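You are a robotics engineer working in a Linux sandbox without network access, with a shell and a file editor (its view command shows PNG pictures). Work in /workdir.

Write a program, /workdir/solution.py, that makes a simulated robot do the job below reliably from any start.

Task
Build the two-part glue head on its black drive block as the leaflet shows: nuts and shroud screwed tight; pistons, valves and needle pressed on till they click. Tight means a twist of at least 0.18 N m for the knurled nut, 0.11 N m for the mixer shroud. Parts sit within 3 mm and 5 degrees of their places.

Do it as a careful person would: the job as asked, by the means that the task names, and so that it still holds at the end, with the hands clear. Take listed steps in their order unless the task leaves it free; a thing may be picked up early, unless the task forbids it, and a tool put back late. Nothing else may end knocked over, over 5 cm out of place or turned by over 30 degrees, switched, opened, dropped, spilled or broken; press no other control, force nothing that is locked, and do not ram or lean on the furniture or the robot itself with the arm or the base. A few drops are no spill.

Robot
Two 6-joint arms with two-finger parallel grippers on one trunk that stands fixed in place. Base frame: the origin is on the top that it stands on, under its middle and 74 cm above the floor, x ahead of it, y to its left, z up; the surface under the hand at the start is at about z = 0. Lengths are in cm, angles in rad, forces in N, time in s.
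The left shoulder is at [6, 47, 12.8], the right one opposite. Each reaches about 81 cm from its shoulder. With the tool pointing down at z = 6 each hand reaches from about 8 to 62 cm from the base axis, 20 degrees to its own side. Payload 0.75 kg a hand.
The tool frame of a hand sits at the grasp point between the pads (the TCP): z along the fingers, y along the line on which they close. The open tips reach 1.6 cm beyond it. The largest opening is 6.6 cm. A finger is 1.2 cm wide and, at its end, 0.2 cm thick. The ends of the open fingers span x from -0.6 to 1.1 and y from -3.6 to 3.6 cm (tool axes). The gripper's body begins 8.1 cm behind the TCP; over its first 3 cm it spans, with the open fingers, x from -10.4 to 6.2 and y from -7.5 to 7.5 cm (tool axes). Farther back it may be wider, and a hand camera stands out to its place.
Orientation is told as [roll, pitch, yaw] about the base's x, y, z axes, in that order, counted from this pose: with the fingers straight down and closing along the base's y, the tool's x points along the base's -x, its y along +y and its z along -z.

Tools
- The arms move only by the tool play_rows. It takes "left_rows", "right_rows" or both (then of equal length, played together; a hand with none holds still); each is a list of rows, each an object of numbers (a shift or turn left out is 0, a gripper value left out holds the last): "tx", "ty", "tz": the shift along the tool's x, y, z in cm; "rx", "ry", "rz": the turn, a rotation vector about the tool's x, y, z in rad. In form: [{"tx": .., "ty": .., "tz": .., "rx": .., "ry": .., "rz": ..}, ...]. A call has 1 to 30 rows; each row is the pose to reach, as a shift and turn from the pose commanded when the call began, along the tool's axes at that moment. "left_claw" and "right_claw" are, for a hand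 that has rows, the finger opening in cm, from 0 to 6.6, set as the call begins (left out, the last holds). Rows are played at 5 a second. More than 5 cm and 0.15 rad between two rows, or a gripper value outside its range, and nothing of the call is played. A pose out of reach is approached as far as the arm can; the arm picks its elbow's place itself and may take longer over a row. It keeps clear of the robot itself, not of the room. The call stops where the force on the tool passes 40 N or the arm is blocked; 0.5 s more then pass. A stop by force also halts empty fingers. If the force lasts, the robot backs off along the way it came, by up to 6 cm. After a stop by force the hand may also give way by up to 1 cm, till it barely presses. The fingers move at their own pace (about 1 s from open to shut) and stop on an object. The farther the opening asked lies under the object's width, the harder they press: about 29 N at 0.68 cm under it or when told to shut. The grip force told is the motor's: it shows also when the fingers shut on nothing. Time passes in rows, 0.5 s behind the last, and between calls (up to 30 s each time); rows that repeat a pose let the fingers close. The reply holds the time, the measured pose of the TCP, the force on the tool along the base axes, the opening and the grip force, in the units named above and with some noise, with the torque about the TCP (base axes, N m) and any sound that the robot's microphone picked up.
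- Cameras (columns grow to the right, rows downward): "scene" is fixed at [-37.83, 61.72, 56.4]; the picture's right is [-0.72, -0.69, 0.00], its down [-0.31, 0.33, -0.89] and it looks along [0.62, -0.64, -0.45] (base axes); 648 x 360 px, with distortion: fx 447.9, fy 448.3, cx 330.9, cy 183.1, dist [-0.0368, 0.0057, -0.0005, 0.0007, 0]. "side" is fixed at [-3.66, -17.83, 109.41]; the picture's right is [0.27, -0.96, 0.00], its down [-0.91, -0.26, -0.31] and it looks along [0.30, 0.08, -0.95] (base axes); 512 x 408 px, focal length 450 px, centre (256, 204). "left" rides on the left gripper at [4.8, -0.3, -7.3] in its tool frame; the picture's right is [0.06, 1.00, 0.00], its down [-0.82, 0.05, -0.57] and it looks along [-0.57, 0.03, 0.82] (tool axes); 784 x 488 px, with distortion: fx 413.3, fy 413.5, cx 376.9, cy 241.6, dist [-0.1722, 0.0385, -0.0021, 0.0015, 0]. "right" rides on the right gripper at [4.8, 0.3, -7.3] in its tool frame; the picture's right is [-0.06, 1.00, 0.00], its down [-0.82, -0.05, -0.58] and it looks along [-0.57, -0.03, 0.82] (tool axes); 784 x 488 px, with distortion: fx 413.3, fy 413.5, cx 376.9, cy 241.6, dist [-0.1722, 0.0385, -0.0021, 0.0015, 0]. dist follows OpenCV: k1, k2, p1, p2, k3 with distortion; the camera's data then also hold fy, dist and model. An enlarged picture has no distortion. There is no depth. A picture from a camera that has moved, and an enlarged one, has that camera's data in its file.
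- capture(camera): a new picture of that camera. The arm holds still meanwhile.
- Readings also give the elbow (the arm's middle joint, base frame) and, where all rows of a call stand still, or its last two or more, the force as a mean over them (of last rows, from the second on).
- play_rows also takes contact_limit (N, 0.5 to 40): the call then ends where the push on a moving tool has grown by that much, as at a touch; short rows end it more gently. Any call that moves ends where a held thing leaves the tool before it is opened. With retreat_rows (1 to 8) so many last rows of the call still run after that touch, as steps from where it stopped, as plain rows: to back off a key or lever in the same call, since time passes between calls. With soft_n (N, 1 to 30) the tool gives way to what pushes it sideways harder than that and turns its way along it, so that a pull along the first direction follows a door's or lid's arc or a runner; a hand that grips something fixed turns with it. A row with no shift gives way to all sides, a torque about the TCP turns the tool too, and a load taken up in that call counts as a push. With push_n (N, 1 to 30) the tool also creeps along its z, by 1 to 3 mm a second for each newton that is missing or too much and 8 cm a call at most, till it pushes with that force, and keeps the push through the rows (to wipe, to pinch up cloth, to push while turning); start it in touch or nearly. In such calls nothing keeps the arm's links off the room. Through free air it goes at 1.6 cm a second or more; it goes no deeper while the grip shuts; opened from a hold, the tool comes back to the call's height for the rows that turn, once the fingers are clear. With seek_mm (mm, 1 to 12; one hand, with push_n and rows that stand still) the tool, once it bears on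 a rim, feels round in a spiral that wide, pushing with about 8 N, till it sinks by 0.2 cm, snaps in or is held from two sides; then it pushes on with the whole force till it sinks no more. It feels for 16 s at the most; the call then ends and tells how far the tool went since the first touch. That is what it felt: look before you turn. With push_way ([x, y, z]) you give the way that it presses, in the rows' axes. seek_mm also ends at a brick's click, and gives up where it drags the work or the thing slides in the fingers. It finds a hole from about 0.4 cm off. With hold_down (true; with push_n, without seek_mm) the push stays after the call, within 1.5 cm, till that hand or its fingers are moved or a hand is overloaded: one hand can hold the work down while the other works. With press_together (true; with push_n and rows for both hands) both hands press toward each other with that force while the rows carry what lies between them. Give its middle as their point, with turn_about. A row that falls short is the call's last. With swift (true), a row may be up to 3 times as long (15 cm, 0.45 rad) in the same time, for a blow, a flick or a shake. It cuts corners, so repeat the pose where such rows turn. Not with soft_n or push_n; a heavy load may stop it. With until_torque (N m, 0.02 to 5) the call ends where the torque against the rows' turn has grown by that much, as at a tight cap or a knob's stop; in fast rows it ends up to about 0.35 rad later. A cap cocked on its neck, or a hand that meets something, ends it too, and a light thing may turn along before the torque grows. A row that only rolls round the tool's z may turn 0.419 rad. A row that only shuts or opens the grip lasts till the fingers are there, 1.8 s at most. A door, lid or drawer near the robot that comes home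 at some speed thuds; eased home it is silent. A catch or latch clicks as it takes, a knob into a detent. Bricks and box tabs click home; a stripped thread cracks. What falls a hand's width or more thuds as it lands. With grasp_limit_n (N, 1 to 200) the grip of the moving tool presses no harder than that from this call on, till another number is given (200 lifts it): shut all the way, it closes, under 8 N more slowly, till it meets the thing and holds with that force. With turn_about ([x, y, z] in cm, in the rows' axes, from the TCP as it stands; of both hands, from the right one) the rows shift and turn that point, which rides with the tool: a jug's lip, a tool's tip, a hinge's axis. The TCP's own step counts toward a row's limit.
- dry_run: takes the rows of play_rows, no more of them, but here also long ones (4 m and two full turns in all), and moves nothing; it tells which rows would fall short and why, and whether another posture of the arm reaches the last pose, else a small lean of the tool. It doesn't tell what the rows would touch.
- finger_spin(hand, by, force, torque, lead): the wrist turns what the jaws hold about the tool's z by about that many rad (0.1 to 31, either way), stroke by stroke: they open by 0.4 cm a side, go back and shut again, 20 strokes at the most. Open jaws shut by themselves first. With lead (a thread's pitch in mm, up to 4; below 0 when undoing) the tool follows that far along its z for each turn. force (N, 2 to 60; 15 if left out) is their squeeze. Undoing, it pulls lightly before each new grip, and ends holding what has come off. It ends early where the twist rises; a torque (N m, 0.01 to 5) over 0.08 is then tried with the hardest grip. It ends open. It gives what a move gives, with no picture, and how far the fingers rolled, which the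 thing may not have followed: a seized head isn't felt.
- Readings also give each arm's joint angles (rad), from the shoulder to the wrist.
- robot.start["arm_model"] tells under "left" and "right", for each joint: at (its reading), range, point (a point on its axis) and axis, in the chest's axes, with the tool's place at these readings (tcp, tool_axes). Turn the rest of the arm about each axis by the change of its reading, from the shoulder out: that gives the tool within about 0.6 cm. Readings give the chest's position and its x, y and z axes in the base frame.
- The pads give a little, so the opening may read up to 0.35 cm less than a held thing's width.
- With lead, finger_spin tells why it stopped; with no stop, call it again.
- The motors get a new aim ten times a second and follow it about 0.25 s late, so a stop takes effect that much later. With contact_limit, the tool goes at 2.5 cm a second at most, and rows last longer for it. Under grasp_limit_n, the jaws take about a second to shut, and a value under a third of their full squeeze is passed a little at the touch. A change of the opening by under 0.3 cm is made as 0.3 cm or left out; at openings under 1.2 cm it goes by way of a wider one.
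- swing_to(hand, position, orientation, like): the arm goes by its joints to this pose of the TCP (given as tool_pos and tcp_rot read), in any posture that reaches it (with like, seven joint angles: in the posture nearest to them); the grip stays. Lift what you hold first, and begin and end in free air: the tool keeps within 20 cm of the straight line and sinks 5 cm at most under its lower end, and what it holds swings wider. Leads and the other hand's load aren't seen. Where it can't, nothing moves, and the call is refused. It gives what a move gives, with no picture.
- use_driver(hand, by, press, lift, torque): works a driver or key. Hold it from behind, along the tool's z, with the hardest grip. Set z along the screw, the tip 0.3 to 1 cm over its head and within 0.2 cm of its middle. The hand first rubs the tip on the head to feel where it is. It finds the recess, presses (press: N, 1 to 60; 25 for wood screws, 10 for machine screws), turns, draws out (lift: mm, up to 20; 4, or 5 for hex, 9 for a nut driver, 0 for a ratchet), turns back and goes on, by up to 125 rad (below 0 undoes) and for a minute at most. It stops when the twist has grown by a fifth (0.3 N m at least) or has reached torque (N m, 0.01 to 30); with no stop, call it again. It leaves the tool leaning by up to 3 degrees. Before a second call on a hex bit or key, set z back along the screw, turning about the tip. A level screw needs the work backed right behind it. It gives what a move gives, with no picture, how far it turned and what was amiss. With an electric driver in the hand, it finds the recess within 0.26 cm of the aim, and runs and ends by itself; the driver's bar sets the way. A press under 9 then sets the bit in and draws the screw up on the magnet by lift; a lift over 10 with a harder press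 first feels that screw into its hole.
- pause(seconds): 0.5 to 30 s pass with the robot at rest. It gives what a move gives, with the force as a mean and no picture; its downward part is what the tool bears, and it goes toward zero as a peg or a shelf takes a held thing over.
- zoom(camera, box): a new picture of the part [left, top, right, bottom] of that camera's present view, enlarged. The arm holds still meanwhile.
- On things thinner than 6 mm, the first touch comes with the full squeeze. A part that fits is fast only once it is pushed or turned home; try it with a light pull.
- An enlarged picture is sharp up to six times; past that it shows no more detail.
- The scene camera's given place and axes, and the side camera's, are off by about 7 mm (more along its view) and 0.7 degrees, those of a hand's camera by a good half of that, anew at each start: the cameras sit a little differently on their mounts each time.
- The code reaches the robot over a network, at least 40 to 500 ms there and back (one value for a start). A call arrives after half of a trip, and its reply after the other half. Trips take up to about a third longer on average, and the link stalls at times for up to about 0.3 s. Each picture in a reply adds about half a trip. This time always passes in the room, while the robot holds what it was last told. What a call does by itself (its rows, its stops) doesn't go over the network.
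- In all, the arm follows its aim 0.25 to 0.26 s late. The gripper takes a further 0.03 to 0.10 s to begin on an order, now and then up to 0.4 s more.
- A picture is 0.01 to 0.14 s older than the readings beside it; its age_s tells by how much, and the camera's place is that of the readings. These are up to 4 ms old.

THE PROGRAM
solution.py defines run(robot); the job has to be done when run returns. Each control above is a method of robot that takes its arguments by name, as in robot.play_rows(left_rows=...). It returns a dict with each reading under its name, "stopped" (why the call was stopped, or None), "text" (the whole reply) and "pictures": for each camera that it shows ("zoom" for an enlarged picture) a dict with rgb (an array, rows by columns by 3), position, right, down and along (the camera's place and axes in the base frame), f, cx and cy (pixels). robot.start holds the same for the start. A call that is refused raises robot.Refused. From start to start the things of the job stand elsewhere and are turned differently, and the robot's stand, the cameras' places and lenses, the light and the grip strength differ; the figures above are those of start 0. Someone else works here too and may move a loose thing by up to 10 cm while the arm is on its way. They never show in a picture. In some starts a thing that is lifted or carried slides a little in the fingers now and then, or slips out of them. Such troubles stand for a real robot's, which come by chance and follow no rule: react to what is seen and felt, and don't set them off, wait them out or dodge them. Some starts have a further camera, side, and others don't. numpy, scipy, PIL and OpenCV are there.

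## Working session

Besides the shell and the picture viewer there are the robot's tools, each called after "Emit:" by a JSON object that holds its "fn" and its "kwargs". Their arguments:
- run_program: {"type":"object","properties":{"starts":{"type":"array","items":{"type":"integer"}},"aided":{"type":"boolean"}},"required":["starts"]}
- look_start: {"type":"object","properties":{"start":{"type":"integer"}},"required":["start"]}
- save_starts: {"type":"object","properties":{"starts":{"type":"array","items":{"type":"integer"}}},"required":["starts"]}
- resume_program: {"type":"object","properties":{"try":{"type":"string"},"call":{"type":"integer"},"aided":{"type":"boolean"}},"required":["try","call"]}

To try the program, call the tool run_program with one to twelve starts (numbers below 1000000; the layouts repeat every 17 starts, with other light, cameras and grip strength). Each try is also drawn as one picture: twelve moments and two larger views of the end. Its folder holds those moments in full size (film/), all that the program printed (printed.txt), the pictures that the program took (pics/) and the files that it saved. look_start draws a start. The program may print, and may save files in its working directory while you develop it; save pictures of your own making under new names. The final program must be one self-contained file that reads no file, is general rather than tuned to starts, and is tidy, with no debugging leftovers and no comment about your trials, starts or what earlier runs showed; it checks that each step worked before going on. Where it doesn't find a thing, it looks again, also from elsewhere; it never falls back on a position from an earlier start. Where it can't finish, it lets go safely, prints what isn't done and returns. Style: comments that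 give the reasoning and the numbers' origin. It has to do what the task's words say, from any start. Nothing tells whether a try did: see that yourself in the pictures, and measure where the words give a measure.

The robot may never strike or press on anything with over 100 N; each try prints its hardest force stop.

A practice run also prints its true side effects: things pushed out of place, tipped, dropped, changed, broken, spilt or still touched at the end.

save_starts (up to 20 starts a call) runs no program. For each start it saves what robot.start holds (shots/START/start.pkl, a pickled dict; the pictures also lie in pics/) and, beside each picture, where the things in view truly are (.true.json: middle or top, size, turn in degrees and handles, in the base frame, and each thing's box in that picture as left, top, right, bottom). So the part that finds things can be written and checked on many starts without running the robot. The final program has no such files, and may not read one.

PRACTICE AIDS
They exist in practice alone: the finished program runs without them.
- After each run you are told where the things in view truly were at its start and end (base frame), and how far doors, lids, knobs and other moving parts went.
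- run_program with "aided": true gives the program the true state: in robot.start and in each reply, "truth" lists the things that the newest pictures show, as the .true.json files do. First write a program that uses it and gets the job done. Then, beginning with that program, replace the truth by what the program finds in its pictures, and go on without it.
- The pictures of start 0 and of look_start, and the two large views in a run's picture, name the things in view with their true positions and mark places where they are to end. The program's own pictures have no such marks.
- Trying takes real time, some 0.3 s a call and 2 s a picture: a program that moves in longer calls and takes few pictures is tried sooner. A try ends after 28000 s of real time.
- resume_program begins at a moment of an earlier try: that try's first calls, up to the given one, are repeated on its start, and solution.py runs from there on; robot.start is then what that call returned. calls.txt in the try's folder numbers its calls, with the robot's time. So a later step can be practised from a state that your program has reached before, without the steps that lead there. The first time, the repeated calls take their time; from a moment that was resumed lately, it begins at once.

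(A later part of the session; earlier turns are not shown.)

```bash
cd /workdir; cat src/00_head.py src/10_geometry.py src/20_arm.py
```

```text
"""Builds the two-part glue head on its drive block.

Lengths are in cm, angles in rad, forces in N.  A pose is a 4x4 matrix.
"""
import functools

import cv2
import numpy as np
from scipy.optimize import least_squares, lsq_linear
from scipy.sparse.csgraph import dijkstra
from scipy.spatial.transform import Rotation

X, Y, Z = np.eye(3)


class Trouble(Exception):
    """A step did not work out; the caller decides whether to try again."""
# ---------------------------------------------------------------- geometry

def unit(v):
    v = np.asarray(v, float)
    return v / (np.linalg.norm(v, axis=-1, keepdims=True) + 1e-12)


def turn(vector):
    """Rotation matrix of a rotation vector."""
    return Rotation.from_rotvec(np.asarray(vector, float)).as_matrix()


def turn_of(matrix):
    """Rotation vector of a rotation matrix or a pose."""
    return Rotation.from_matrix(matrix[..., :3, :3]).as_rotvec()


def about(axis, angle):
    """Rotation(s) about the coordinate axis 0, 1 or 2."""
    c, s = np.cos(angle), np.sin(angle)
    i, j = (axis + 1) % 3, (axis + 2) % 3
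    R = np.zeros(np.shape(angle) + (3, 3))
    R[..., axis, axis] = 1
    R[..., i, i], R[..., j, j], R[..., j, i], R[..., i, j] = c, c, s, -s
    return R


def pose(position=(0, 0, 0), rotation=np.eye(3)):
    position = np.asarray(position, float)
    T = np.zeros(np.broadcast_shapes(position.shape[:-1], rotation.shape[:-2]) + (4, 4))
    T[..., :3, :3], T[..., :3, 3], T[..., 3, 3] = rotation, position, 1
    return T


def inverse(T):
    R = np.swapaxes(T[..., :3, :3], -1, -2)
    return pose(-(R @ T[..., :3, 3:])[..., 0], R)


def carry(T, points):
    """Points of the frame T, told in T's parent frame."""
    return np.asarray(points) @ np.swapaxes(T[..., :3, :3], -1, -2) + (
        T[..., None, :3, 3] if T.ndim > 2 else T[:3, 3])


def shifted(T, by):
    return pose(by) @ T


def aligning(a, b):
    """The smallest rotation that takes the direction a to the direction b."""
    axis = np.cross(unit(a), unit(b))
    angle = np.arctan2(np.linalg.norm(axis), unit(a) @ unit(b))
    return turn(unit(axis if np.linalg.norm(axis) > 1e-9 else np.cross(a, [.6, .8, .1])) * angle)


def angle_between(a, b):
    return np.arccos(np.clip((unit(a) * unit(b)).sum(-1), -1, 1))


def scattered(points, count, taken):
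    """Indices of points that each lie as far as can be from those taken before."""
    distance, chosen = np.linalg.norm(points[:, None] - taken, axis=2).min(1), []
    for _ in range(count):
        chosen.append(distance.argmax())
        distance = np.minimum(distance, np.linalg.norm(points - points[chosen[-1]], axis=1))
    return chosen


# ---------------------------------------------------------------- kinematics
# Sizes and axes are those of robot.start["arm_model"].  The left arm mirrors the right one.

TOOL_DOWN = np.diag([-1., 1, -1])
UPPER_ARM, FOREARM, HAND = np.array([6., 0, 30]), 30., 19.98
# The waist may only turn from -1.14 to 1.34 before the arm meets its own stand.  The wrist is kept
# bent one way, off the straight posture where rows would leave its two roll joints undecided.
JOINT_LOW = np.array([-1.05, -1.2, .45, -2.4, .2, -2.95])
JOINT_HIGH = np.array([1.325, 1.15, 2.95, 2.4, 2.12, 2.95])


class Chain:
    """Closed-form kinematics of one arm, for one posture or an array of them.

    errors: how the arm differs from its model: in its six joint readings, in the lengths of upper arm
    and forearm, and by a shift and a turn of the shoulder.
    """

    def __init__(self, side, errors=np.zeros(14)):
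        self.mirror = -1 if side == 'left' else 1
        self.offsets, self.upper, self.fore = errors[:6], UPPER_ARM + Z * errors[6], FOREARM + errors[7]
        self.shoulder = pose([6, -47 * self.mirror, 12.8] + errors[8:11], turn(errors[11:]))

    def links(self, q):
        """Elbow, wrist and tool pose."""
        q = np.moveaxis(q + self.offsets, -1, 0)
        R = self.shoulder[:3, :3] @ about(2, self.mirror * q[0]) @ about(1, q[1])
        elbow = self.shoulder[:3, 3] + R @ self.upper
        R = R @ about(1, q[2])
        wrist = elbow + R[..., 2] * self.fore
        R = R @ about(2, self.mirror * q[3]) @ about(1, q[4]) @ about(2, self.mirror * q[5])
        return elbow, wrist, pose(wrist + R[..., 2] * HAND, R)

    def tool(self, q):
        return self.links(q)[2]

    def solve(self, T):
        """Joint angles for a tool pose; NaN where it is beyond the stretched arm."""
        T = inverse(self.shoulder) @ T
        upper, fore, bend = np.linalg.norm(self.upper), self.fore, np.arctan2(self.upper[0], self.upper[2])
        x, y, z = np.moveaxis(T[..., :3, 3] - T[..., :3, 2] * HAND, -1, 0)
        waist, out = np.arctan2(y, x), np.hypot(x, y)
        span = np.hypot(out, z)
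        with np.errstate(invalid='ignore'):
            lift = np.arctan2(out, z) - bend - np.arccos((upper ** 2 + span ** 2 - fore ** 2) / (2 * upper * span))
            elbow = np.pi + bend - np.arccos((upper ** 2 + fore ** 2 - span ** 2) / (2 * upper * fore))
        M = np.swapaxes(about(2, waist) @ about(1, lift + elbow), -1, -2) @ T[..., :3, :3]
        return np.stack([self.mirror * waist, lift, elbow,
                         self.mirror * np.arctan2(M[..., 1, 2], M[..., 0, 2]),
                         np.arccos(np.clip(M[..., 2, 2], -1, 1)),
                         self.mirror * np.arctan2(M[..., 2, 1], -M[..., 2, 0])], -1) - self.offsets

    def jacobian(self, q):
        """Shift of the TCP and turn of the tool, in base axes, for each joint."""
        T, moved = self.tool(q), self.tool(q + 1e-5 * np.eye(6))
        return np.c_[moved[:, :3, 3] - T[:3, 3], turn_of(moved @ inverse(T))].T / 1e-5


def joint_room(q):
    """How far a posture is from the nearest joint limit; negative outside or out of reach."""
    return np.nan_to_num(np.minimum(q - JOINT_LOW, JOINT_HIGH - q).min(-1), nan=-1.)
# ---------------------------------------------------------------- one arm

OPEN = 6.6
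ROW_KEYS = ('tx', 'ty', 'tz', 'rx', 'ry', 'rz')
# N m per rad by which each joint gives way, as the force readings show it.
STIFFNESS = np.array([43., 265, 227, 78, 37, 10.4])


def gap(a, b):
    """Shift and turn, in base axes, from the pose b to the pose a."""
    return np.r_[a[:3, 3] - b[:3, 3], turn_of(a @ inverse(b))]


class Arm:
    """Moves one arm to true tool poses, in spite of its sag, friction and joint offsets."""

    def __init__(self, robot, side):
        self.robot, self.side = robot, side
        self.chain = self.true = Chain(side)   # as the robot takes the arm to be, and as it is
        self.slack = np.zeros(6)     # where each joint stands in its friction band, -1 to 1
        self.bias = np.zeros(6)      # lead of the commanded pose that the model doesn't explain
        # The camera in the tool's frame: as its pictures tell it, and as it truly sits.
        self.told_mount = self.mount = pose([4.79, .28 * self.chain.mirror, -7.31], about(2, .06 * self.chain.mirror)
                                            @ about(1, -.613) @ about(2, np.pi / 2))
        self.claw = OPEN
        self.clicked = False         # whether a part has been heard to snap home
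        self.read(robot.start)
        self.aim = self.aim_for(self.q)   # the commanded pose, to which rows are relative

    def read(self, reply):
        def value(name):
            return np.array(reply[f'{self.side}_{name}'], float)
        q = np.delete(value('joint angles'), 2)   # the third reading is no joint of this arm
        told = pose(value('tool_pos'), Rotation.from_euler('xyz', value('tcp_rot')).as_matrix() @ TOOL_DOWN)
        # The angles come in steps of 1.5 mrad, the position to 0.1 mm: use both.
        weight = np.repeat([100., 1000.], 3)
        self.q = q + np.linalg.lstsq(np.r_[self.chain.jacobian(q) * weight[:, None], np.eye(6) * 1600],
                                     np.r_[gap(told, self.chain.tool(q)) * weight, np.zeros(6)], rcond=None)[0]
        self.opening, self.force, self.torque = float(value('opening')), value('contact_force'), value('torque')
        self.reply = reply
        self.clicked |= any(sound in str(reply.get('heard')) for sound in ('snap', 'click'))

    def tool(self, q=None):
        """The true tool pose, now or at the motor angles q."""
        return self.true.tool(self.q if q is None else q)

    def solve(self, T):
        return self.true.solve(T)

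    def drag(self, q):
        """Each joint's sag, and half the width of its friction band.

        Measured by moving to and fro in free air: the sag goes with the moment of the arm's weight,
        and so does the shoulder's friction.
        """
        elbow, wrist, T = self.chain.links(q + np.r_[np.zeros((1, 6)), 1e-4 * np.eye(6)])
        height = elbow[:, 2] + .3 * wrist[:, 2] + 1.2 * T[:, 2, 3]
        moment = (height[1:] - height[0]) / 1e-2
        return .021 * moment, np.array([1.6, 3 + 11 * abs(moment[1]), 6.5, 3.2, 3.6, 1.8]) / 1000

    def aim_for(self, q, slack=0.):
        """The pose to command so that the motors come to the angles q."""
        sag, friction = self.drag(q)
        T = self.chain.tool(q + sag + slack * friction)
        return pose(T[:3, 3] + self.bias[:3], turn(self.bias[3:]) @ T[:3, :3])

    def play(self, aims, claw=None, **options):
        """Plays commanded poses as rows, 30 to a call.  Tells whether all of them were played."""
        rows, last = [], self.aim
        for aim in aims:   # rows may be 5 cm and 0.15 rad long
            step = gap(aim, last)
            count = int(max(np.linalg.norm(step[:3]) / 4.8, np.linalg.norm(step[3:]) / .145)) + 1
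            rows += [pose(last[:3, 3] + step[:3] * k / count, turn(step[3:] * k / count) @ last[:3, :3])
                     for k in range(1, count + 1)]
            last = aim
        for part in np.array_split(np.array(rows), -(-len(rows) // 30)):
            steps = inverse(self.aim) @ part
            arguments = {f'{self.side}_rows': [dict(zip(ROW_KEYS, map(float, row)))
                                               for row in np.c_[steps[:, :3, 3], turn_of(steps)]]}
            if claw is not None:
                self.claw = arguments[f'{self.side}_claw'] = float(np.clip(claw, 0, OPEN))
            self.read(self.robot.play_rows(**arguments, **options))
            self.aim, claw = part[-1], None
            if self.reply.get('stopped') or 'out of reach' in self.reply['text']:
                self.rebase()
                return False
        return True

    def rebase(self):
        """After a stop the robot commands the pose that it measures."""
        self.slack, self.bias = np.zeros(6), np.zeros(6)
        self.aim = self.chain.tool(self.q)

    def follow(self, postures, pace=3.5, claw=None, free=True, **options):
        """Moves along a joint path in rows of about `pace` cm.  Tells whether it got to the end.

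        The aim leads each joint by its sag and friction.  In free air, what is then left between
        aim and reading is kept as the bias for the next move.
        """
        aims, slack, q = [], self.slack, self.q
        for goal in postures:
            fine = np.linspace(q, goal, 9)
            T = self.chain.tool(fine)
            step = inverse(T[:-1]) @ T[1:]
            count = int(8 * max(np.linalg.norm(step[:, :3, 3], axis=1).max() / pace,
                                np.linalg.norm(turn_of(step), axis=1).max() / .125,
                                np.abs(fine[1] - fine[0]).max() / .16)) + 1
            for row in np.linspace(q, goal, count + 1)[1:]:
                slack = np.clip(slack + (goal - q) / count / .0012, -1, 1)
                aims.append(self.aim_for(row, slack))
            q = goal
        if not self.play(aims, claw, **options):
            return False
        self.slack = slack
        if free:
            self.bias += gap(self.aim, self.aim_for(self.q, slack))
        return True

    def line(self, goal, step=1.):
        """Postures along the straight line from the present tool pose to the goal."""
        T = self.tool()
        way = gap(goal, T)
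        share = np.linspace(0, 1, int(max(np.linalg.norm(way[:3]) / step, np.linalg.norm(way[3:]) / .1)) + 2)[1:, None]
        postures = self.solve(pose(T[:3, 3] + share * way[:3], turn(share * way[3:]) @ T[:3, :3]))
        if np.isnan(postures).any() or np.abs(np.diff(np.r_[[self.q], postures], axis=0)).max() > 1:
            raise Trouble('a straight move leaves the reach of the arm')
        return postures

    def slide(self, goal, pace=1.5, claw=None, **options):
        """Moves the tool straight to the goal through free air."""
        if not self.follow(self.line(goal, pace * .95), pace, claw, **options):
            raise Trouble('the hand met something')

    def miss(self, goal, point):
        """How far a point of the tool, and its turn, are from where the goal has them."""
        return gap(goal @ pose(point), self.tool() @ pose(point))

    def nudge(self, goal, point, way):
        """One small correction that puts sideways accuracy first.

        Turning a big joint round means crossing its whole friction band, which spoils more than it
        mends; so those only go on the way they last went, and the others make up for them.
        """
        J = self.true.jacobian(self.q)
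        J[:3] += np.cross(J[3:].T, self.tool()[:3, :3] @ point).T
        weight = np.diag([0, 0, 0, 150., 150, 150])
        weight[:3, :3] = 50 * np.eye(3) - 42 * np.outer(way, way)
        one_way = np.sign(self.slack) * [0, 1, 1, 0, 1, 0]
        step = lsq_linear(np.r_[weight @ J, np.eye(6) * 60], np.r_[weight @ self.miss(goal, point), np.zeros(6)],
                          (np.where(one_way > 0, 0, -np.inf), np.where(one_way < 0, 0, np.inf))).x
        if not self.follow([self.q + step] * 2):
            raise Trouble('the hand met something')

    def creep(self, goal, within, point=np.zeros(3), way=-Z, **options):
        """Arrives at the goal along `way`, in ever smaller steps that each mend the last one's error."""
        if self.miss(goal, point)[:3] @ way > 1.1:
            self.slide(shifted(goal, -.7 * way), **options)
        for left in (.35, .12, .04, 0, 0, 0, 0):
            miss = self.miss(goal, point)[:3]
            along = miss @ way
            if np.linalg.norm(miss - along * way) < within and along < .1 + within:
                break
            self.nudge(shifted(goal, -min(left, max(along - .1, 0)) * way), point, way)

    def pushing(self, force, q, point=np.zeros(3)):
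        """The pose to command so that a point of the tool, held at the posture q, exerts a force."""
        load = np.r_[force, np.cross(self.tool(q)[:3, :3] @ point, force)]
        bend = self.chain.jacobian(q).T @ load / 100 / STIFFNESS
        return self.aim_for(q + bend, np.clip(bend / .01, -1, 1))

    def ramp(self, aim, rows):
        """Commanded poses that lead evenly from the present one to another."""
        way = gap(aim, self.aim)
        return [pose(self.aim[:3, 3] + way[:3] * k / rows, turn(way[3:] * k / rows) @ self.aim[:3, :3])
                for k in range(1, rows + 1)]

    def press(self, force, goal, point, rows=3):
        """Pushes a point of the tool down with about this force, and steers it over the goal meanwhile."""
        aim = self.pushing(-force * Z, self.solve(shifted(goal, -Z * self.miss(goal, point)[2])), point)
        return self.play(self.ramp(aim, rows) + [aim])

    def relax(self):
        """Takes the strain out of the arm, so that it doesn't jump when the fingers open."""
        self.slack = np.zeros(6)
        self.play(self.ramp(self.aim_for(self.q), 2))

    def roll(self, angle, claw=None, wait=0, **options):
        """Turns the last joint alone, once the fingers have had `wait` rows to move.  Tells if it got there."""
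        angles = np.r_[np.zeros(wait), np.linspace(0, angle, 2 + int(abs(angle) / .41))[1:]]
        arguments = {f'{self.side}_rows': [{'rz': float(value)} for value in angles]}
        if claw is not None:
            self.claw = arguments[f'{self.side}_claw'] = float(claw)
        self.read(self.robot.play_rows(**arguments, **options))
        self.aim = self.aim @ pose(rotation=about(2, angle))
        if self.reply.get('stopped'):
            self.rebase()
        return not self.reply.get('stopped')

    def grip(self, claw, rows=1, **options):
        self.play([self.aim] * rows, claw, **options)
```

```bash
cd /workdir; cat src/30_things.py src/35_room.py
```

```text
# ---------------------------------------------------------------- the things
# Sizes were measured from close pictures.  Each part has its origin under its middle and its z axis
# pointing up as it is built in.  The block and the manifold have their long side along y.

MAT, PALE, DARK, BLUE, RED, ORANGE, YELLOW, GREEN, UNKNOWN = range(9)


def circle(centre, r):
    """Samples round a level circle: their places, the step from one to the next, and the way outward."""
    count = 32 if r > .5 else 12
    out = about(2, (np.arange(count) + .5) * 2 * np.pi / count)[:, :, 0]
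    return centre + r * out, np.cross(Z, out) * 2 * np.pi * r / count, out


def rectangle(centre, u, v):
    """The same for the rectangle with the half sides u and v, leaving out its corners."""
    sides = []
    for across, along in (u, v), (-u, v), (v, u), (-v, u):
        length = np.linalg.norm(along)
        share = np.linspace(-1, 1, min(4 + int(4 * length), 40))[:, None] * max(1 - .5 / length, .7)
        sides.append(np.broadcast_arrays(centre + across + share * along, (share[1] - share[0]) * along, unit(across)))
    return np.concatenate(sides, axis=1)


def edge(samples, below, above):
    """Edge samples with the normals of the two faces that meet there, each given as (outward, upward)."""
    points, steps, out = samples
    return np.stack([points, steps, below[0] * out + below[1] * Z, above[0] * out + above[1] * Z], 1)


def hole(x, y, z, r, facing=1):
    return edge(circle([x, y, z], r), (0, facing), (0, facing))


def flat_edge(samples, normal):
    """Edge samples of something printed on a flat face."""
    return np.stack(np.broadcast_arrays(*samples[:2], normal, normal), 1)


def bands(r, *heights):
    return [edge(circle(Z * z, r), (1, 0), (1, 0)) for z in heights]


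class Kind:
    """A shape, made of lathed bodies (x, y, [(radius, z), ...]) and boxes (half x, half y, z0, z1, chamfer).

    paint: from the bottom up, (up to this z, its colours, colours that it may also show).
    labels: the square letters A (centre, normal, half side); each has a B across the middle.
    hold, width: the height at which the fingers take it, and its width there.
    lying: on its side, the height of its middle and how far its top end points down.
    fussy: how much it minds being pressed home by a leaning hand.
    """

    def __init__(self, name, lathes=(), boxes=(), paint=(), marks=(), labels=(), hold=0., width=0., lying=None, fussy=0.):
        self.name, self.boxes, self.paint, self.hold, self.width, self.fussy = name, boxes, paint, hold, width, fussy
        self.lying_height, self.slant = lying or (width / 2, 0.)
        self.lathes = [(np.array([x, y, 0.]), np.array(profile, float)) for x, y, profile in lathes]
        # For collisions everything is a prism: centre, half sizes, radius of its upright edges.
        self.prisms = [([0, 0, (z0 + z1) / 2], [hx, hy, (z1 - z0) / 2], 0) for hx, hy, z0, z1, _ in boxes]
        edges, cones = list(marks), []
        for hx, hy, z0, z1, c in boxes:
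            edges += [edge(rectangle(Z * z, X * (hx - less), Y * (hy - less)), *faces) for z, less, faces in (
                (z0, 0, [(0, -1), (1, 0)]), (z1 - c, 0, [(1, 0), (.7, .7)]), (z1, c, [(.7, .7), (0, 1)]))]
        for centre, profile in self.lathes:
            normals = unit(np.diff(np.r_[profile[:1] * [0, 1], profile, profile[-1:] * [0, 1]], axis=0)[:, ::-1] * [1, -1])
            edges += [edge(circle(centre + Z * z, r), *normals[i:i + 2]) for i, (r, z) in enumerate(profile)]
            for (r0, z0), (r1, z1) in zip(profile, profile[1:]):
                if z1 - z0 > .25:
                    r = max(r0, r1)
                    self.prisms.append((centre + Z * (z0 + z1) / 2, [r, r, (z1 - z0) / 2], r))
                    cones.append([*centre[:2], r0, z0, r1, z1])
        self.labels = []
        for centre, normal, half in labels:
            for sign in 1, -1:
                frame = rectangle(np.array(centre) * [1, sign, 1], Y * half, np.cross(normal, Y) * half)
                edges.append(flat_edge(frame, normal))
                self.labels.append((frame[0] - .25 * half * frame[2], normal, sign))
        self.rims, self.cones = np.concatenate(edges), np.reshape(cones, (-1, 6))
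        self.foot = 2 * max(self.prisms[0][1][:2])
        self.height = max(centre[2] + half[2] for centre, half, _ in self.prisms)
        self.radius = np.linalg.norm(self.rims[:, 0] - Z * self.height / 2, axis=1).max()

    def balls(self):
        """Balls (x, y, z, radius) that roughly fill it, for while it is carried."""
        balls = []
        for centre, half, _ in self.prisms:
            r = min(half[:2])
            for y in np.linspace(r - half[1], half[1] - r, 1 + int(2 * (half[1] - r) / 1.5)):
                for z in np.linspace(-1, 1, 3) * max(half[2] - .7 * r, 0):
                    balls.append([centre[0], centre[1] + y, centre[2] + z, min(r, half[2] + .3 * r)])
        return np.unique(balls, axis=0)

    def edges(self, eye):
        """Edge samples that face the eye: places, steps, and weights, which are halved inside the outline."""
        facing = np.einsum('ik,ijk->ij', unit(eye - self.rims[:, 0]), self.rims[:, 2:])
        seen = facing.max(1) > .12
        found = [(self.rims[seen, 0], self.rims[seen, 1], np.where(facing[seen].min(1) < 0, 1, .5))]
        for x, y, r0, z0, r1, z1 in self.cones:   # the two lines along which the eye grazes a cone
            cosine = (r0 + (r1 - r0) * (eye[2] - z0) / (z1 - z0)) / np.hypot(eye[0] - x, eye[1] - y)
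            count = 3 + int(3 * (z1 - z0))
            for sign in (1, -1) * int(abs(cosine) < 1):
                out = about(2, np.arctan2(eye[1] - y, eye[0] - x) + sign * np.arccos(cosine))[:, 0]
                step = (out * (r1 - r0) + Z * (z1 - z0)) / count
                found.append(([x, y, z0] + out * r0 + np.outer(np.arange(count) + .5, step),
                              np.tile(step, (count, 1)), np.ones(count)))
        return [np.concatenate(column) for column in zip(*found)]

    def hides(self, eye, points):
        """Which points it hides from the eye; its own surface doesn't count."""
        ray = points - eye
        ray[np.abs(ray) < 1e-9] = 1e-9
        x, y, r0, z0, r1, z1 = self.cones.T[:, :, None]
        ends = (np.array([z0 + .01, z1 - .01]) - eye[2]) / ray[:, 2]
        first, last = np.maximum(ends.min(0), 0), np.minimum(ends.max(0), 1)
        nearest = ((x - eye[0]) * ray[:, 0] + (y - eye[1]) * ray[:, 1]) / (ray[:, :2] ** 2).sum(1)
        at = eye + np.array([first, last, np.clip(nearest, first, last)])[..., None] * ray
        within = np.hypot(at[..., 0] - x, at[..., 1] - y) < r0 + (r1 - r0) * (at[..., 2] - z0) / (z1 - z0) - .03
        hidden = (within & (first < last)).any((0, 1))
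        for hx, hy, z0, z1, c in self.boxes:
            c = c / 2 + .03
            ends = (np.array([[[c - hx, c - hy, z0 + .01]], [[hx - c, hy - c, z1 - c]]]) - eye) / ray
            hidden |= np.maximum(ends.min(0).max(1), 0) < np.minimum(ends.max(0).min(1), 1)
        return hidden


def turned(name, profile, **more):
    return Kind(name, [(0, 0, profile)], **more)


def barrel(name, r, colour):
    return turned(name, [(r, 0), (r, 4.94), (r - .06, 5)], paint=[(5, [colour], [DARK])], hold=3.5, width=2 * r,
                  marks=bands(r, .7, 4.4) + [hole(0, 0, 5, r - .26), hole(0, 0, 0, r - .26, -1)])


def piston(name, r, bore):
    return turned(name, [(r, 0), (r, 1.62), (r - .18, 1.8)], paint=[(1.8, [PALE], [DARK])], hold=1., width=2 * r,
                  marks=bands(r, .39, .59, 1.19, 1.4) + [hole(0, 0, 0, bore, -1)])


TIE_ROD = [(.6, 3.4), (.6, 8.4), (.4, 8.4), (.4, 9.9), (.29, 9.9), (.29, 11.5), (.2, 11.6)]
BLOCK = Kind('drive block',
             [(0, 6.4, TIE_ROD), (0, -6.4, TIE_ROD),
              (0, 2.1, [(.75, 3.4), (.75, 4.6), (.35, 4.6), (.35, 5.48), (.23, 5.6)]),
              (0, -2.1, [(.65, 3.4), (.65, 4.6), (.25, 4.6), (.25, 5.48), (.13, 5.6)])],
             [(4.2, 9.4, 0, .8, .1), (2.5, 7.6, .8, 3.4, .15)],
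             paint=[(.9, [PALE], [DARK]), (3.5, [DARK], []), (12, [PALE, DARK], [MAT])], hold=3.2,
             marks=[hole(x, y, 1.03, .17) for x in (-3.4, 3.4) for y in (-8.6, 8.6)], labels=[([-2.5, 2, 2], -X, .65)])
LARGE_PISTON, SMALL_PISTON = piston('large piston', 1.36, .37), piston('small piston', .96, .27)
RESIN_BARREL, HARDENER_BARREL = barrel('resin barrel', 1.8, BLUE), barrel('hardener barrel', 1.4, RED)
MANIFOLD = Kind('manifold', [(0, 0, [(1.28, 2.5), (1.28, 4.23), (.89, 4.23), (.89, 5.06), (.4, 5.06), (.4, 5.85), (.25, 6)])],
                [(2, 7.6, .5, 2.5, .08)], paint=[(6, [PALE], [DARK, BLUE, RED])], hold=1.5, width=4.,
                marks=[hole(0, sign * y, 2.5, r) for y, r in ((2.9, .81), (6.4, .43)) for sign in (1, -1)],
                labels=[([-1.2, 4.5, 2.5], Z, .5), ([-2, 2.1, 1.47], -X, .7)])
NUT = turned('knurled nut', [(.74, 0), (.74, .88), (1.25, .88), (1.25, 2.06)], paint=[(2.1, [YELLOW], [DARK, ORANGE])],
             marks=[hole(0, 0, 2.06, .32), hole(0, 0, 0, .32, -1)], hold=1.5, width=2.5, lying=(1.05, -.5))
VALVE = turned('check valve', [(.6, 0), (.68, .08), (.68, 1.85), (.75, 1.85), (.75, 2.8), (.7, 2.86)],
               paint=[(1.85, [PALE, DARK], [MAT]), (2.9, [ORANGE], [RED, YELLOW, DARK])],
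               marks=bands(.68, .28, .44, .72, .88) + [hole(0, 0, 2.86, .29)], hold=2.4, width=1.5, lying=(.73, -.038),
               fussy=14.)
MIXER = turned('mixer tube', [(.86, 0), (.86, 1.02), (.52, 1.64), (.52, 5.8), (.27, 5.8), (.27, 6.7)],
               paint=[(6.7, [PALE], [DARK, GREEN])], hold=3.6, width=1.04, lying=(.7, .071))
SHROUD = turned('mixer shroud', [(1.34, 0), (1.34, 2.4), (1.06, 2.4), (1.06, 5.6)], paint=[(5.6, [DARK], [PALE])],
                marks=[hole(0, 0, 5.6, .61), hole(0, 0, 0, 1.14, -1)], hold=3.9, width=2.12, lying=(1.3, .087))
NEEDLE = turned('dosing needle', [(.6, 0), (.6, 1.29), (.2, 1.74), (.06, 1.74), (.06, 2.7)],
                paint=[(1.74, [GREEN], [DARK]), (2.7, [PALE], [MAT, DARK])], hold=.75, width=1.2)
PEG_BOARD = Kind('peg board', boxes=[(2.8, 8.5, 0, .75, .08)], paint=[(1, [PALE], [DARK])], hold=.6)
# The leaflet's frame lies in its sheet: origin in the middle of its lower edge, z up the slope.
LEAFLET = Kind('leaflet', boxes=[(.2, 21, 0, 32.3, 0)], paint=[(33, [PALE], range(DARK, UNKNOWN))], hold=2.,
               marks=[flat_edge(rectangle([-.2, 0, 16.15], Y * 21, Z * 16.15), -X)], lying=(13.24, -.96))
# The robot keeps 1 cm off its own post by itself; the column leans backwards.
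POST = turned('post', [(5.9, 0), (5.9, 5.6), (3.6, 5.6), (3.6, 14)])
STAND = turned('stand of an arm', [(10.5, 0), (10.5, 1.5), (6, 1.5), (6, 13)])


class Thing:
    def __init__(self, kind, where, margin=.25):
        self.kind, self.pose = kind, where
        self.margin = margin   # how far off its place may be, sideways

    @property
    def middle(self):
        return carry(self.pose, Z * self.kind.height / 2)


STANDING, LYING, UPSIDE_DOWN = range(3)


def resting(kind, place, heading, attitude):
    """The pose of a thing that rests on the table with its middle over a place."""
    R = about(2, heading) @ about(1, (0, np.pi / 2 + kind.slant, np.pi)[attitude])
    return pose(np.r_[place, kind.lying_height if attitude == LYING else kind.height / 2] - R[:, 2] * kind.height / 2, R)


def is_lying(where):
    return abs(where[2, 2]) < .85
# ---------------------------------------------------------------- keeping clear

def finger_balls():
    """One shut finger as balls.  Rows: z, its two edges in x, its inner and outer face in y."""
    sections = np.array([[1.5, -.35, .85, 0, .2], [.6, -.6, 1.1, .08, .42], [-.5, -.9, 1.3, .2, .8],
                         [-2, -1.5, 1.7, .35, 1.4], [-4, -2.3, 2.3, .55, 2.2], [-7, -2.8, 2.8, .7, 2.7]])[::-1]
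    balls = []
    for z in (1.5, 1., .5, 0, -.6, -1.3, -2.2, -3.3, -4.6, -6.2):
        x0, x1, inner, outer = (np.interp(z, sections[:, 0], column) for column in sections.T[1:])
        r = (outer - inner) / 2
        balls += [[x, inner + r, z, r] for x in np.linspace(x0 + r, x1 - r, 3)]
    return np.array(balls)


FINGER = finger_balls()
# The rail of the fingers, the camera on +x, the housing on -x and the wrist, each with 0.4 cm to spare.
HAND_BODY = np.array([[x, y, -9.3, 2.2] for x in (-1, .6) for y in np.linspace(-6.1, 6.1, 6)]
                     + [[4.9, 0, -8.3, 1.7], [3.2, 0, -10.5, 2], [-8.4, 0, -12, 3.7], [-4.4, 0, -12.5, 3.7],
                        [0, 0, -13, 4], [0, 0, -17, 4], [0, 0, -20.5, 4]])


JOINT_LEVERS = np.array([45., 45, 40, 18, 20, 9])   # cm that the hand sweeps per rad of each joint
CRUISING_HEIGHT = 8.   # clears the tallest loose part, wherever someone may have put it


def arm_balls(arm, postures, opening, load):
    """For each posture, the middles of the balls that fill hand, load and forearm; and their radii."""
    balls = np.concatenate([FINGER, FINGER * [1, -1, 1, 1], HAND_BODY] + [load] * (load is not None))
    spread = np.r_[np.repeat([.5, -.5], len(FINGER)), np.zeros(len(balls) - 2 * len(FINGER))]
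    elbow, wrist, T = arm.true.links(np.atleast_2d(postures))
    hand = carry(T, balls[:, :3]) + spread[:, None] * (T[:, :3, 1] * np.reshape(opening, (-1, 1)))[:, None]
    forearm = wrist[:, None] + np.linspace(.15, .9, 5)[:, None] * (elbow - wrist)[:, None]
    return np.concatenate([hand, forearm], 1), np.r_[balls[:, 3], [4] * 5]


class Room:
    """What the arms have to keep clear of: the table and a list of things."""

    def __init__(self, things):
        self.solids = [(inverse(thing.pose @ pose(centre)), np.array(half) - [r, r, 0], r, thing.margin,
                        carry(thing.pose, centre), np.linalg.norm(half))
                       for thing in things for centre, half, r in thing.kind.prisms]

    def distance(self, points, beyond=5.):
        """Distance of points from the nearest thing, exact up to `beyond`."""
        flat = points.reshape(-1, 3).astype(np.float32)
        nearest = np.full(len(flat), beyond, np.float32)
        for to_local, half, r, margin, centre, size in self.solids:
            reach = size + margin + beyond
            near = np.flatnonzero(np.abs(flat[:, 2] - centre[2]) < reach)
            near = near[np.abs(flat[near, 1] - centre[1]) < reach]
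            out = np.abs(carry(to_local, flat[near])) - half
            side = np.hypot(np.maximum(out[:, 0], 0), np.maximum(out[:, 1], 0)) - r - margin
            side += np.minimum(out[:, :2].max(1), 0)
            away = np.hypot(np.maximum(side, 0), np.maximum(out[:, 2], 0)) + np.minimum(np.maximum(side, out[:, 2]), 0)
            nearest[near] = np.minimum(nearest[near], away)
        return nearest.reshape(points.shape[:-1])

    def clearance(self, arm, postures, opening, load=None):
        """For each posture, the least room round hand, forearm and the balls of a load; 3 at most."""
        points, radii = arm_balls(arm, postures, opening, load)
        return np.minimum((np.minimum(self.distance(points, 7.), points[..., 2]) - radii).min(1), 3)

    def route(self, arm, goal, opening, load=None):
        """A joint path from where the arm stands to the goal, by way of a lazily checked road map."""
        ends = np.array([arm.q, goal])
        random = np.random.default_rng(0)

        def lowest(postures):
            points, radii = arm_balls(arm, postures, opening, load)
            return (points[..., 2] - radii).min(1)

        at_ends, tight, low = arm.tool(ends), self.clearance(arm, ends, opening, load), lowest(ends)

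        def passable(a, b):
            q = np.linspace(a, b, 3 + int(np.abs(b - a) @ JOINT_LEVERS / 1.2))
            # The arm cuts corners by up to 2 cm at speed; only near the ends may there be less room.
            from_ends = arm.tool(q)[:, None, :3, 3] - at_ends[:, :3, 3]
            height = np.minimum(low - 1.5 + np.linalg.norm(from_ends[..., :2], axis=2), CRUISING_HEIGHT).min(1)
            room = np.minimum(tight - .25 + .2 * np.linalg.norm(from_ends, axis=2), 2.2).min(1)
            return (lowest(q) > height).all() and (self.clearance(arm, q, opening, load) > room).all()

        if passable(*ends):
            return [goal]
        above = arm.solve(np.array([shifted(T, Z * up) for T in at_ends for up in (2, 5, 9, 14)]))
        nodes = np.r_[ends, above[joint_room(above) > 0]]
        blocked, checked = {(0, 1)}, set()
        for spread in (0, .15, .3, .5):
            if spread:
                near = nodes[random.integers(min(len(nodes), 10), size=(2, 70))]
                more = near[0] + random.random((70, 1)) ** 2 * (near[1] - near[0]) + random.normal(0, spread, (70, 6))
                more = np.clip(more - [0, spread, 0, 0, 0, 0], JOINT_LOW, JOINT_HIGH)
                nodes = np.r_[nodes, more[self.clearance(arm, more, opening, load) > 2.4][:25]]
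            length = np.linalg.norm((nodes[:, None] - nodes) * JOINT_LEVERS, axis=2) + 4
            for _ in range(150):
                for i, j in blocked:
                    length[i, j] = length[j, i] = 0
                before = dijkstra(length, indices=1, return_predecessors=True)[1]
                path = [0]
                while before[path[-1]] >= 0:
                    path.append(before[path[-1]])
                if path[-1] != 1:
                    break
                for leg in zip(path, path[1:]):
                    if leg not in checked and not passable(*nodes[list(leg)]):
                        blocked.add(leg)
                        break
                    checked.add(leg)
                else:
                    return list(nodes[path[1:]])
        raise Trouble('no free way for the arm')
```

```bash
cd /workdir; cat src/40_grasps.py
```

```text
# ---------------------------------------------------------------- choosing grasps
# The fingers close across a part's axis, and the hand may lean against that axis by any angle.  A
# lying part is taken with a slanted hand, which is slanted the other way once the part is upright.

LEANS = np.radians([0, 12, 24, 35, 45, 55, 68, 90, 112, 125, 140, 180,
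                    -12, -24, -35, -45, -55, -68, -90, -112, -125, -140])
SPARE = .7   # the least by which the fingers open wider than the part


class Grasp:
    """A way to hold a part: the tool's pose in the part's frame, and what speaks against it."""

    def __init__(self, frame, hold, pinch, width, cost, makeshift=False):
        R = frame @ TOOL_DOWN
        self.pose = pose(Z * hold - R @ pinch, R)
        self.width, self.cost, self.makeshift = width, cost, makeshift


def proper_grasps(kind):
    """The grasps in which a part can be built in."""
    if kind is MANIFOLD:   # by its sides, or from anywhere by its round boss
        holds = ([(heading, kind.hold, kind.width, 0) for heading in (np.pi / 2, -np.pi / 2)]
                 + [(heading, 3.5, 2.56, 1.5) for heading in np.arange(0, 6.28, np.pi / 6)])
    else:
        holds = [(0, kind.hold, kind.width, 0)]
    # The part's axis passes through the middle of the pads, or nearer their tips if it lies low.
    # With a positive lean the camera is above the hand at the seat, and sees more.
    return [Grasp(about(2, heading) @ about(1, lean), hold, [across, 0, along], width,
                  cost + more + abs(np.sin(lean)) + .4 * (lean < 0))
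            for heading, hold, width, cost in holds for across, along, more in ((.2, .9, 0), (.3, 1.2, .5))
            for lean in LEANS if kind is not MANIFOLD or abs(lean) < 1]


def makeshift_grasps(arms, room, kind, where):
    """Grasps that only take a lying part out of a tight corner: off its middle, askew or by its ends.

    They are found by drawing many at random, and again near the best of those.
    """
    random = np.random.default_rng(0)
    first, last = (.4, .9) if kind is NEEDLE else (.5, kind.height - .4)
    by_ends = kind is not NEEDLE and kind.height + SPARE < OPEN

    def grasp(draw):
        hold, skew, lean, across, along, side, way = draw
        hold, skew, width = first + hold * (last - first), skew - .5, max(kind.width, kind.foot)
        if by_ends and way > .7:
            hold, skew, width = kind.height / 2, skew / 2 + np.pi / 2, kind.height
        frame = about(0, skew) @ about(1, (.6 + 1.95 * lean) * (1 if side > .5 else -1))
        askew = min(abs(skew), abs(skew - np.pi / 2))
        return Grasp(frame, hold, [.65 * across - .05, 0, 1 + .35 * along], width + 1.6 * askew, 1 + 2 * askew, True)

    draws = random.random((400, 7))
    for spread in .15, .08, .04, 0:
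        grasps = [grasp(draw) for draw in draws]
        costs = Station(arms, room, grasps, kind, where, least=-3).costs.min(0) + [g.cost for g in grasps]
        best = np.argsort(costs)[:15]
        draws = np.r_[draws[best], np.clip(np.repeat(draws[best], 12, 0) + random.normal(0, spread, (180, 7)), 0, 1)]
    return [grasps[i] for i in best]


def rolls_of(kind, where, step):
    """The poses of a part that look the same, as far as a grasp can make use of them, and their costs."""
    if kind is MANIFOLD:
        angles = costs = np.zeros(1)
    elif is_lying(where):   # the fingers have to close nearly level
        slopes = np.tile([0, .15, -.15, .3, -.3], 2)
        angles, costs = np.arctan2(where[2, 1], where[2, 0]) + np.repeat([0, np.pi], 5) + slopes, 3 * np.abs(slopes)
    else:
        angles = np.arange(0, 6.28, step)
        costs = 0 * angles
    return where @ pose(rotation=about(2, angles)), costs


def reach_costs(arm, room, tools, openings, rise, least):
    """What speaks against coming straight down to each tool pose from `rise` above; inf if it can't be done."""
    costs = np.full(len(tools), np.inf)
    good = np.flatnonzero(tools[:, 2, 2] < -.3)
    q = arm.solve(np.array([shifted(tools[good], Z * up) for up in np.linspace(0, rise, 3)]))
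    joints = joint_room(q).min(0)
    fine = (joints > 0) & (np.nan_to_num(np.abs(np.diff(q, axis=0))).max((0, 2), initial=0) < .6)
    if fine.any():
        good, q, joints = good[fine], q[:, fine], joints[fine]
        clear = np.min([room.clearance(arm, level, openings[good]) for level in q]
                       + [room.clearance(arm, q[0], openings[good] - SPARE)], axis=0)
        # Near the stretched arm and the straight wrist, small steps of the tool are large ones of the joints.
        awkward = (np.maximum(1 - joints / .06, 0) + np.maximum(1 - q[0, :, 2], 0) * 2
                   + np.maximum(.6 - q[0, :, 4], 0) * 2 + np.abs(q[0, :, 3]) * .15 + np.abs(q[0, :, 5]) * .05)
        tight = .5 / (np.maximum(clear, 0) + .15) - 40 * np.minimum(clear, 0)
        costs[good] = np.where(clear > least, awkward + tight, np.inf)
    return costs


class Station:
    """A pose at which a part is taken or left.  For each arm and grasp: its cost, and how the part is rolled.

    A clearance just under nothing only eats into the margins, and is let pass as a last resort.
    """

    def __init__(self, arms, room, grasps, kind, where, rise=0., step=.2, least=-.15):
        self.pose = where
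        # High enough for the fingertips to clear the part's highest point.
        self.rise = max(rise, 2.2 + max(where[2, 2] * (end - kind.hold) for end in (0, kind.height))
                        + kind.width / 2 * is_lying(where))
        rolls, slopes = rolls_of(kind, where, step)
        usable = [i for i, grasp in enumerate(grasps) if is_lying(where) or not grasp.makeshift]
        tools = np.concatenate([rolls @ grasps[i].pose for i in usable])
        openings = np.repeat([grasps[i].width + SPARE for i in usable], len(rolls))
        costs = np.full((len(arms), len(grasps), len(rolls)), np.inf)
        costs[:, usable] = np.reshape([reach_costs(arm, room, tools, openings, self.rise, least) for arm in arms],
                                      (len(arms), -1, len(rolls))) + slopes
        self.costs, self.rolled = costs.min(2), rolls[costs.argmin(2)]


def stopovers(room, kind, lying):
    """Free places on the table at which a part can change hands or be taken anew."""
    grid = np.array([[x, y, .6] for x in np.arange(13, 40., 1.5) for y in np.arange(-39, 39.1, 1.5)])
    size = 7.6 if kind is MANIFOLD else max(kind.height * lying, kind.width) / 2
    spare = room.distance(grid, 14.) - size
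    best = {np.argmax(np.minimum(spare, 6) - .2 * np.linalg.norm(grid[:, :2] - wish, axis=1))
            for wish in ([24, 15], [24, -15], [31, 0], [24, 30], [24, -30])}
    return [resting(kind, grid[i, :2], heading, lying) for i in best if spare[i] > 1.5
            for heading in (np.arange(0, 6.28, np.pi / 3) if lying or kind is MANIFOLD else [0])]


class Carry:
    """The first leg of the cheapest way that takes a part from where it is to its seat.

    Setting it down on the way costs as much as a quite awkward grasp, and more if it is laid down, as
    it may roll.  If the seat isn't ready yet, `later` is the room as it will be by then, and the part
    only goes to a stopover.
    """

    def __init__(self, arms, room, kind, where, seat, rise, later=None):
        grasps = proper_grasps(kind)
        start = Station(arms, room, grasps, kind, where)
        if is_lying(where) and kind is not MANIFOLD and start.costs.min() > 4:
            grasps += makeshift_grasps(arms, room, kind, where)
            start = Station(arms, room, grasps, kind, where)
        stations, tolls = [start, Station(arms, later or room, grasps, kind, seat, rise)], [0, 0]
        stations[1].costs += kind.fussy * np.hypot(*np.array([grasp.pose[2, :2] for grasp in grasps]).T)
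        for lying, toll in (None, 0), (False, 4.), (True, 6.):
            if lying is not None and not (lying and kind is MANIFOLD):
                more = [Station(arms, later or room, grasps, kind, place, step=.4)
                        for place in stopovers(later or room, kind, lying)]
                stations, tolls = stations + more, tolls + [toll] * len(more)
            costs = np.array([station.costs for station in stations])
            legs = (costs[:, None] + costs + [grasp.cost for grasp in grasps]).reshape(len(costs), len(costs), -1)
            lengths = legs.min(2) + np.array(tolls)
            lengths[:, 0] = np.inf
            totals = lengths[0] + dijkstra(lengths.T, indices=1)
            if later:
                totals[1] = np.inf
            to = totals.argmin()
            if totals[to] < 7 + toll or np.isinf(start.costs).all():
                break
        arm, grasp = np.unravel_index(legs[0, to].argmin(), start.costs.shape)
        self.cost, self.arm, self.grasp, self.to_seat = totals[to], arms[arm], grasps[grasp], to == 1
        self.start, self.goal = start.rolled[arm, grasp], stations[to].rolled[arm, grasp]
        self.lift, self.rise, self.start_cost = start.rise, stations[to].rise, start.costs.min()
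        self.c = start.costs[arm, grasp], stations[to].costs[arm, grasp]  # DEV
```

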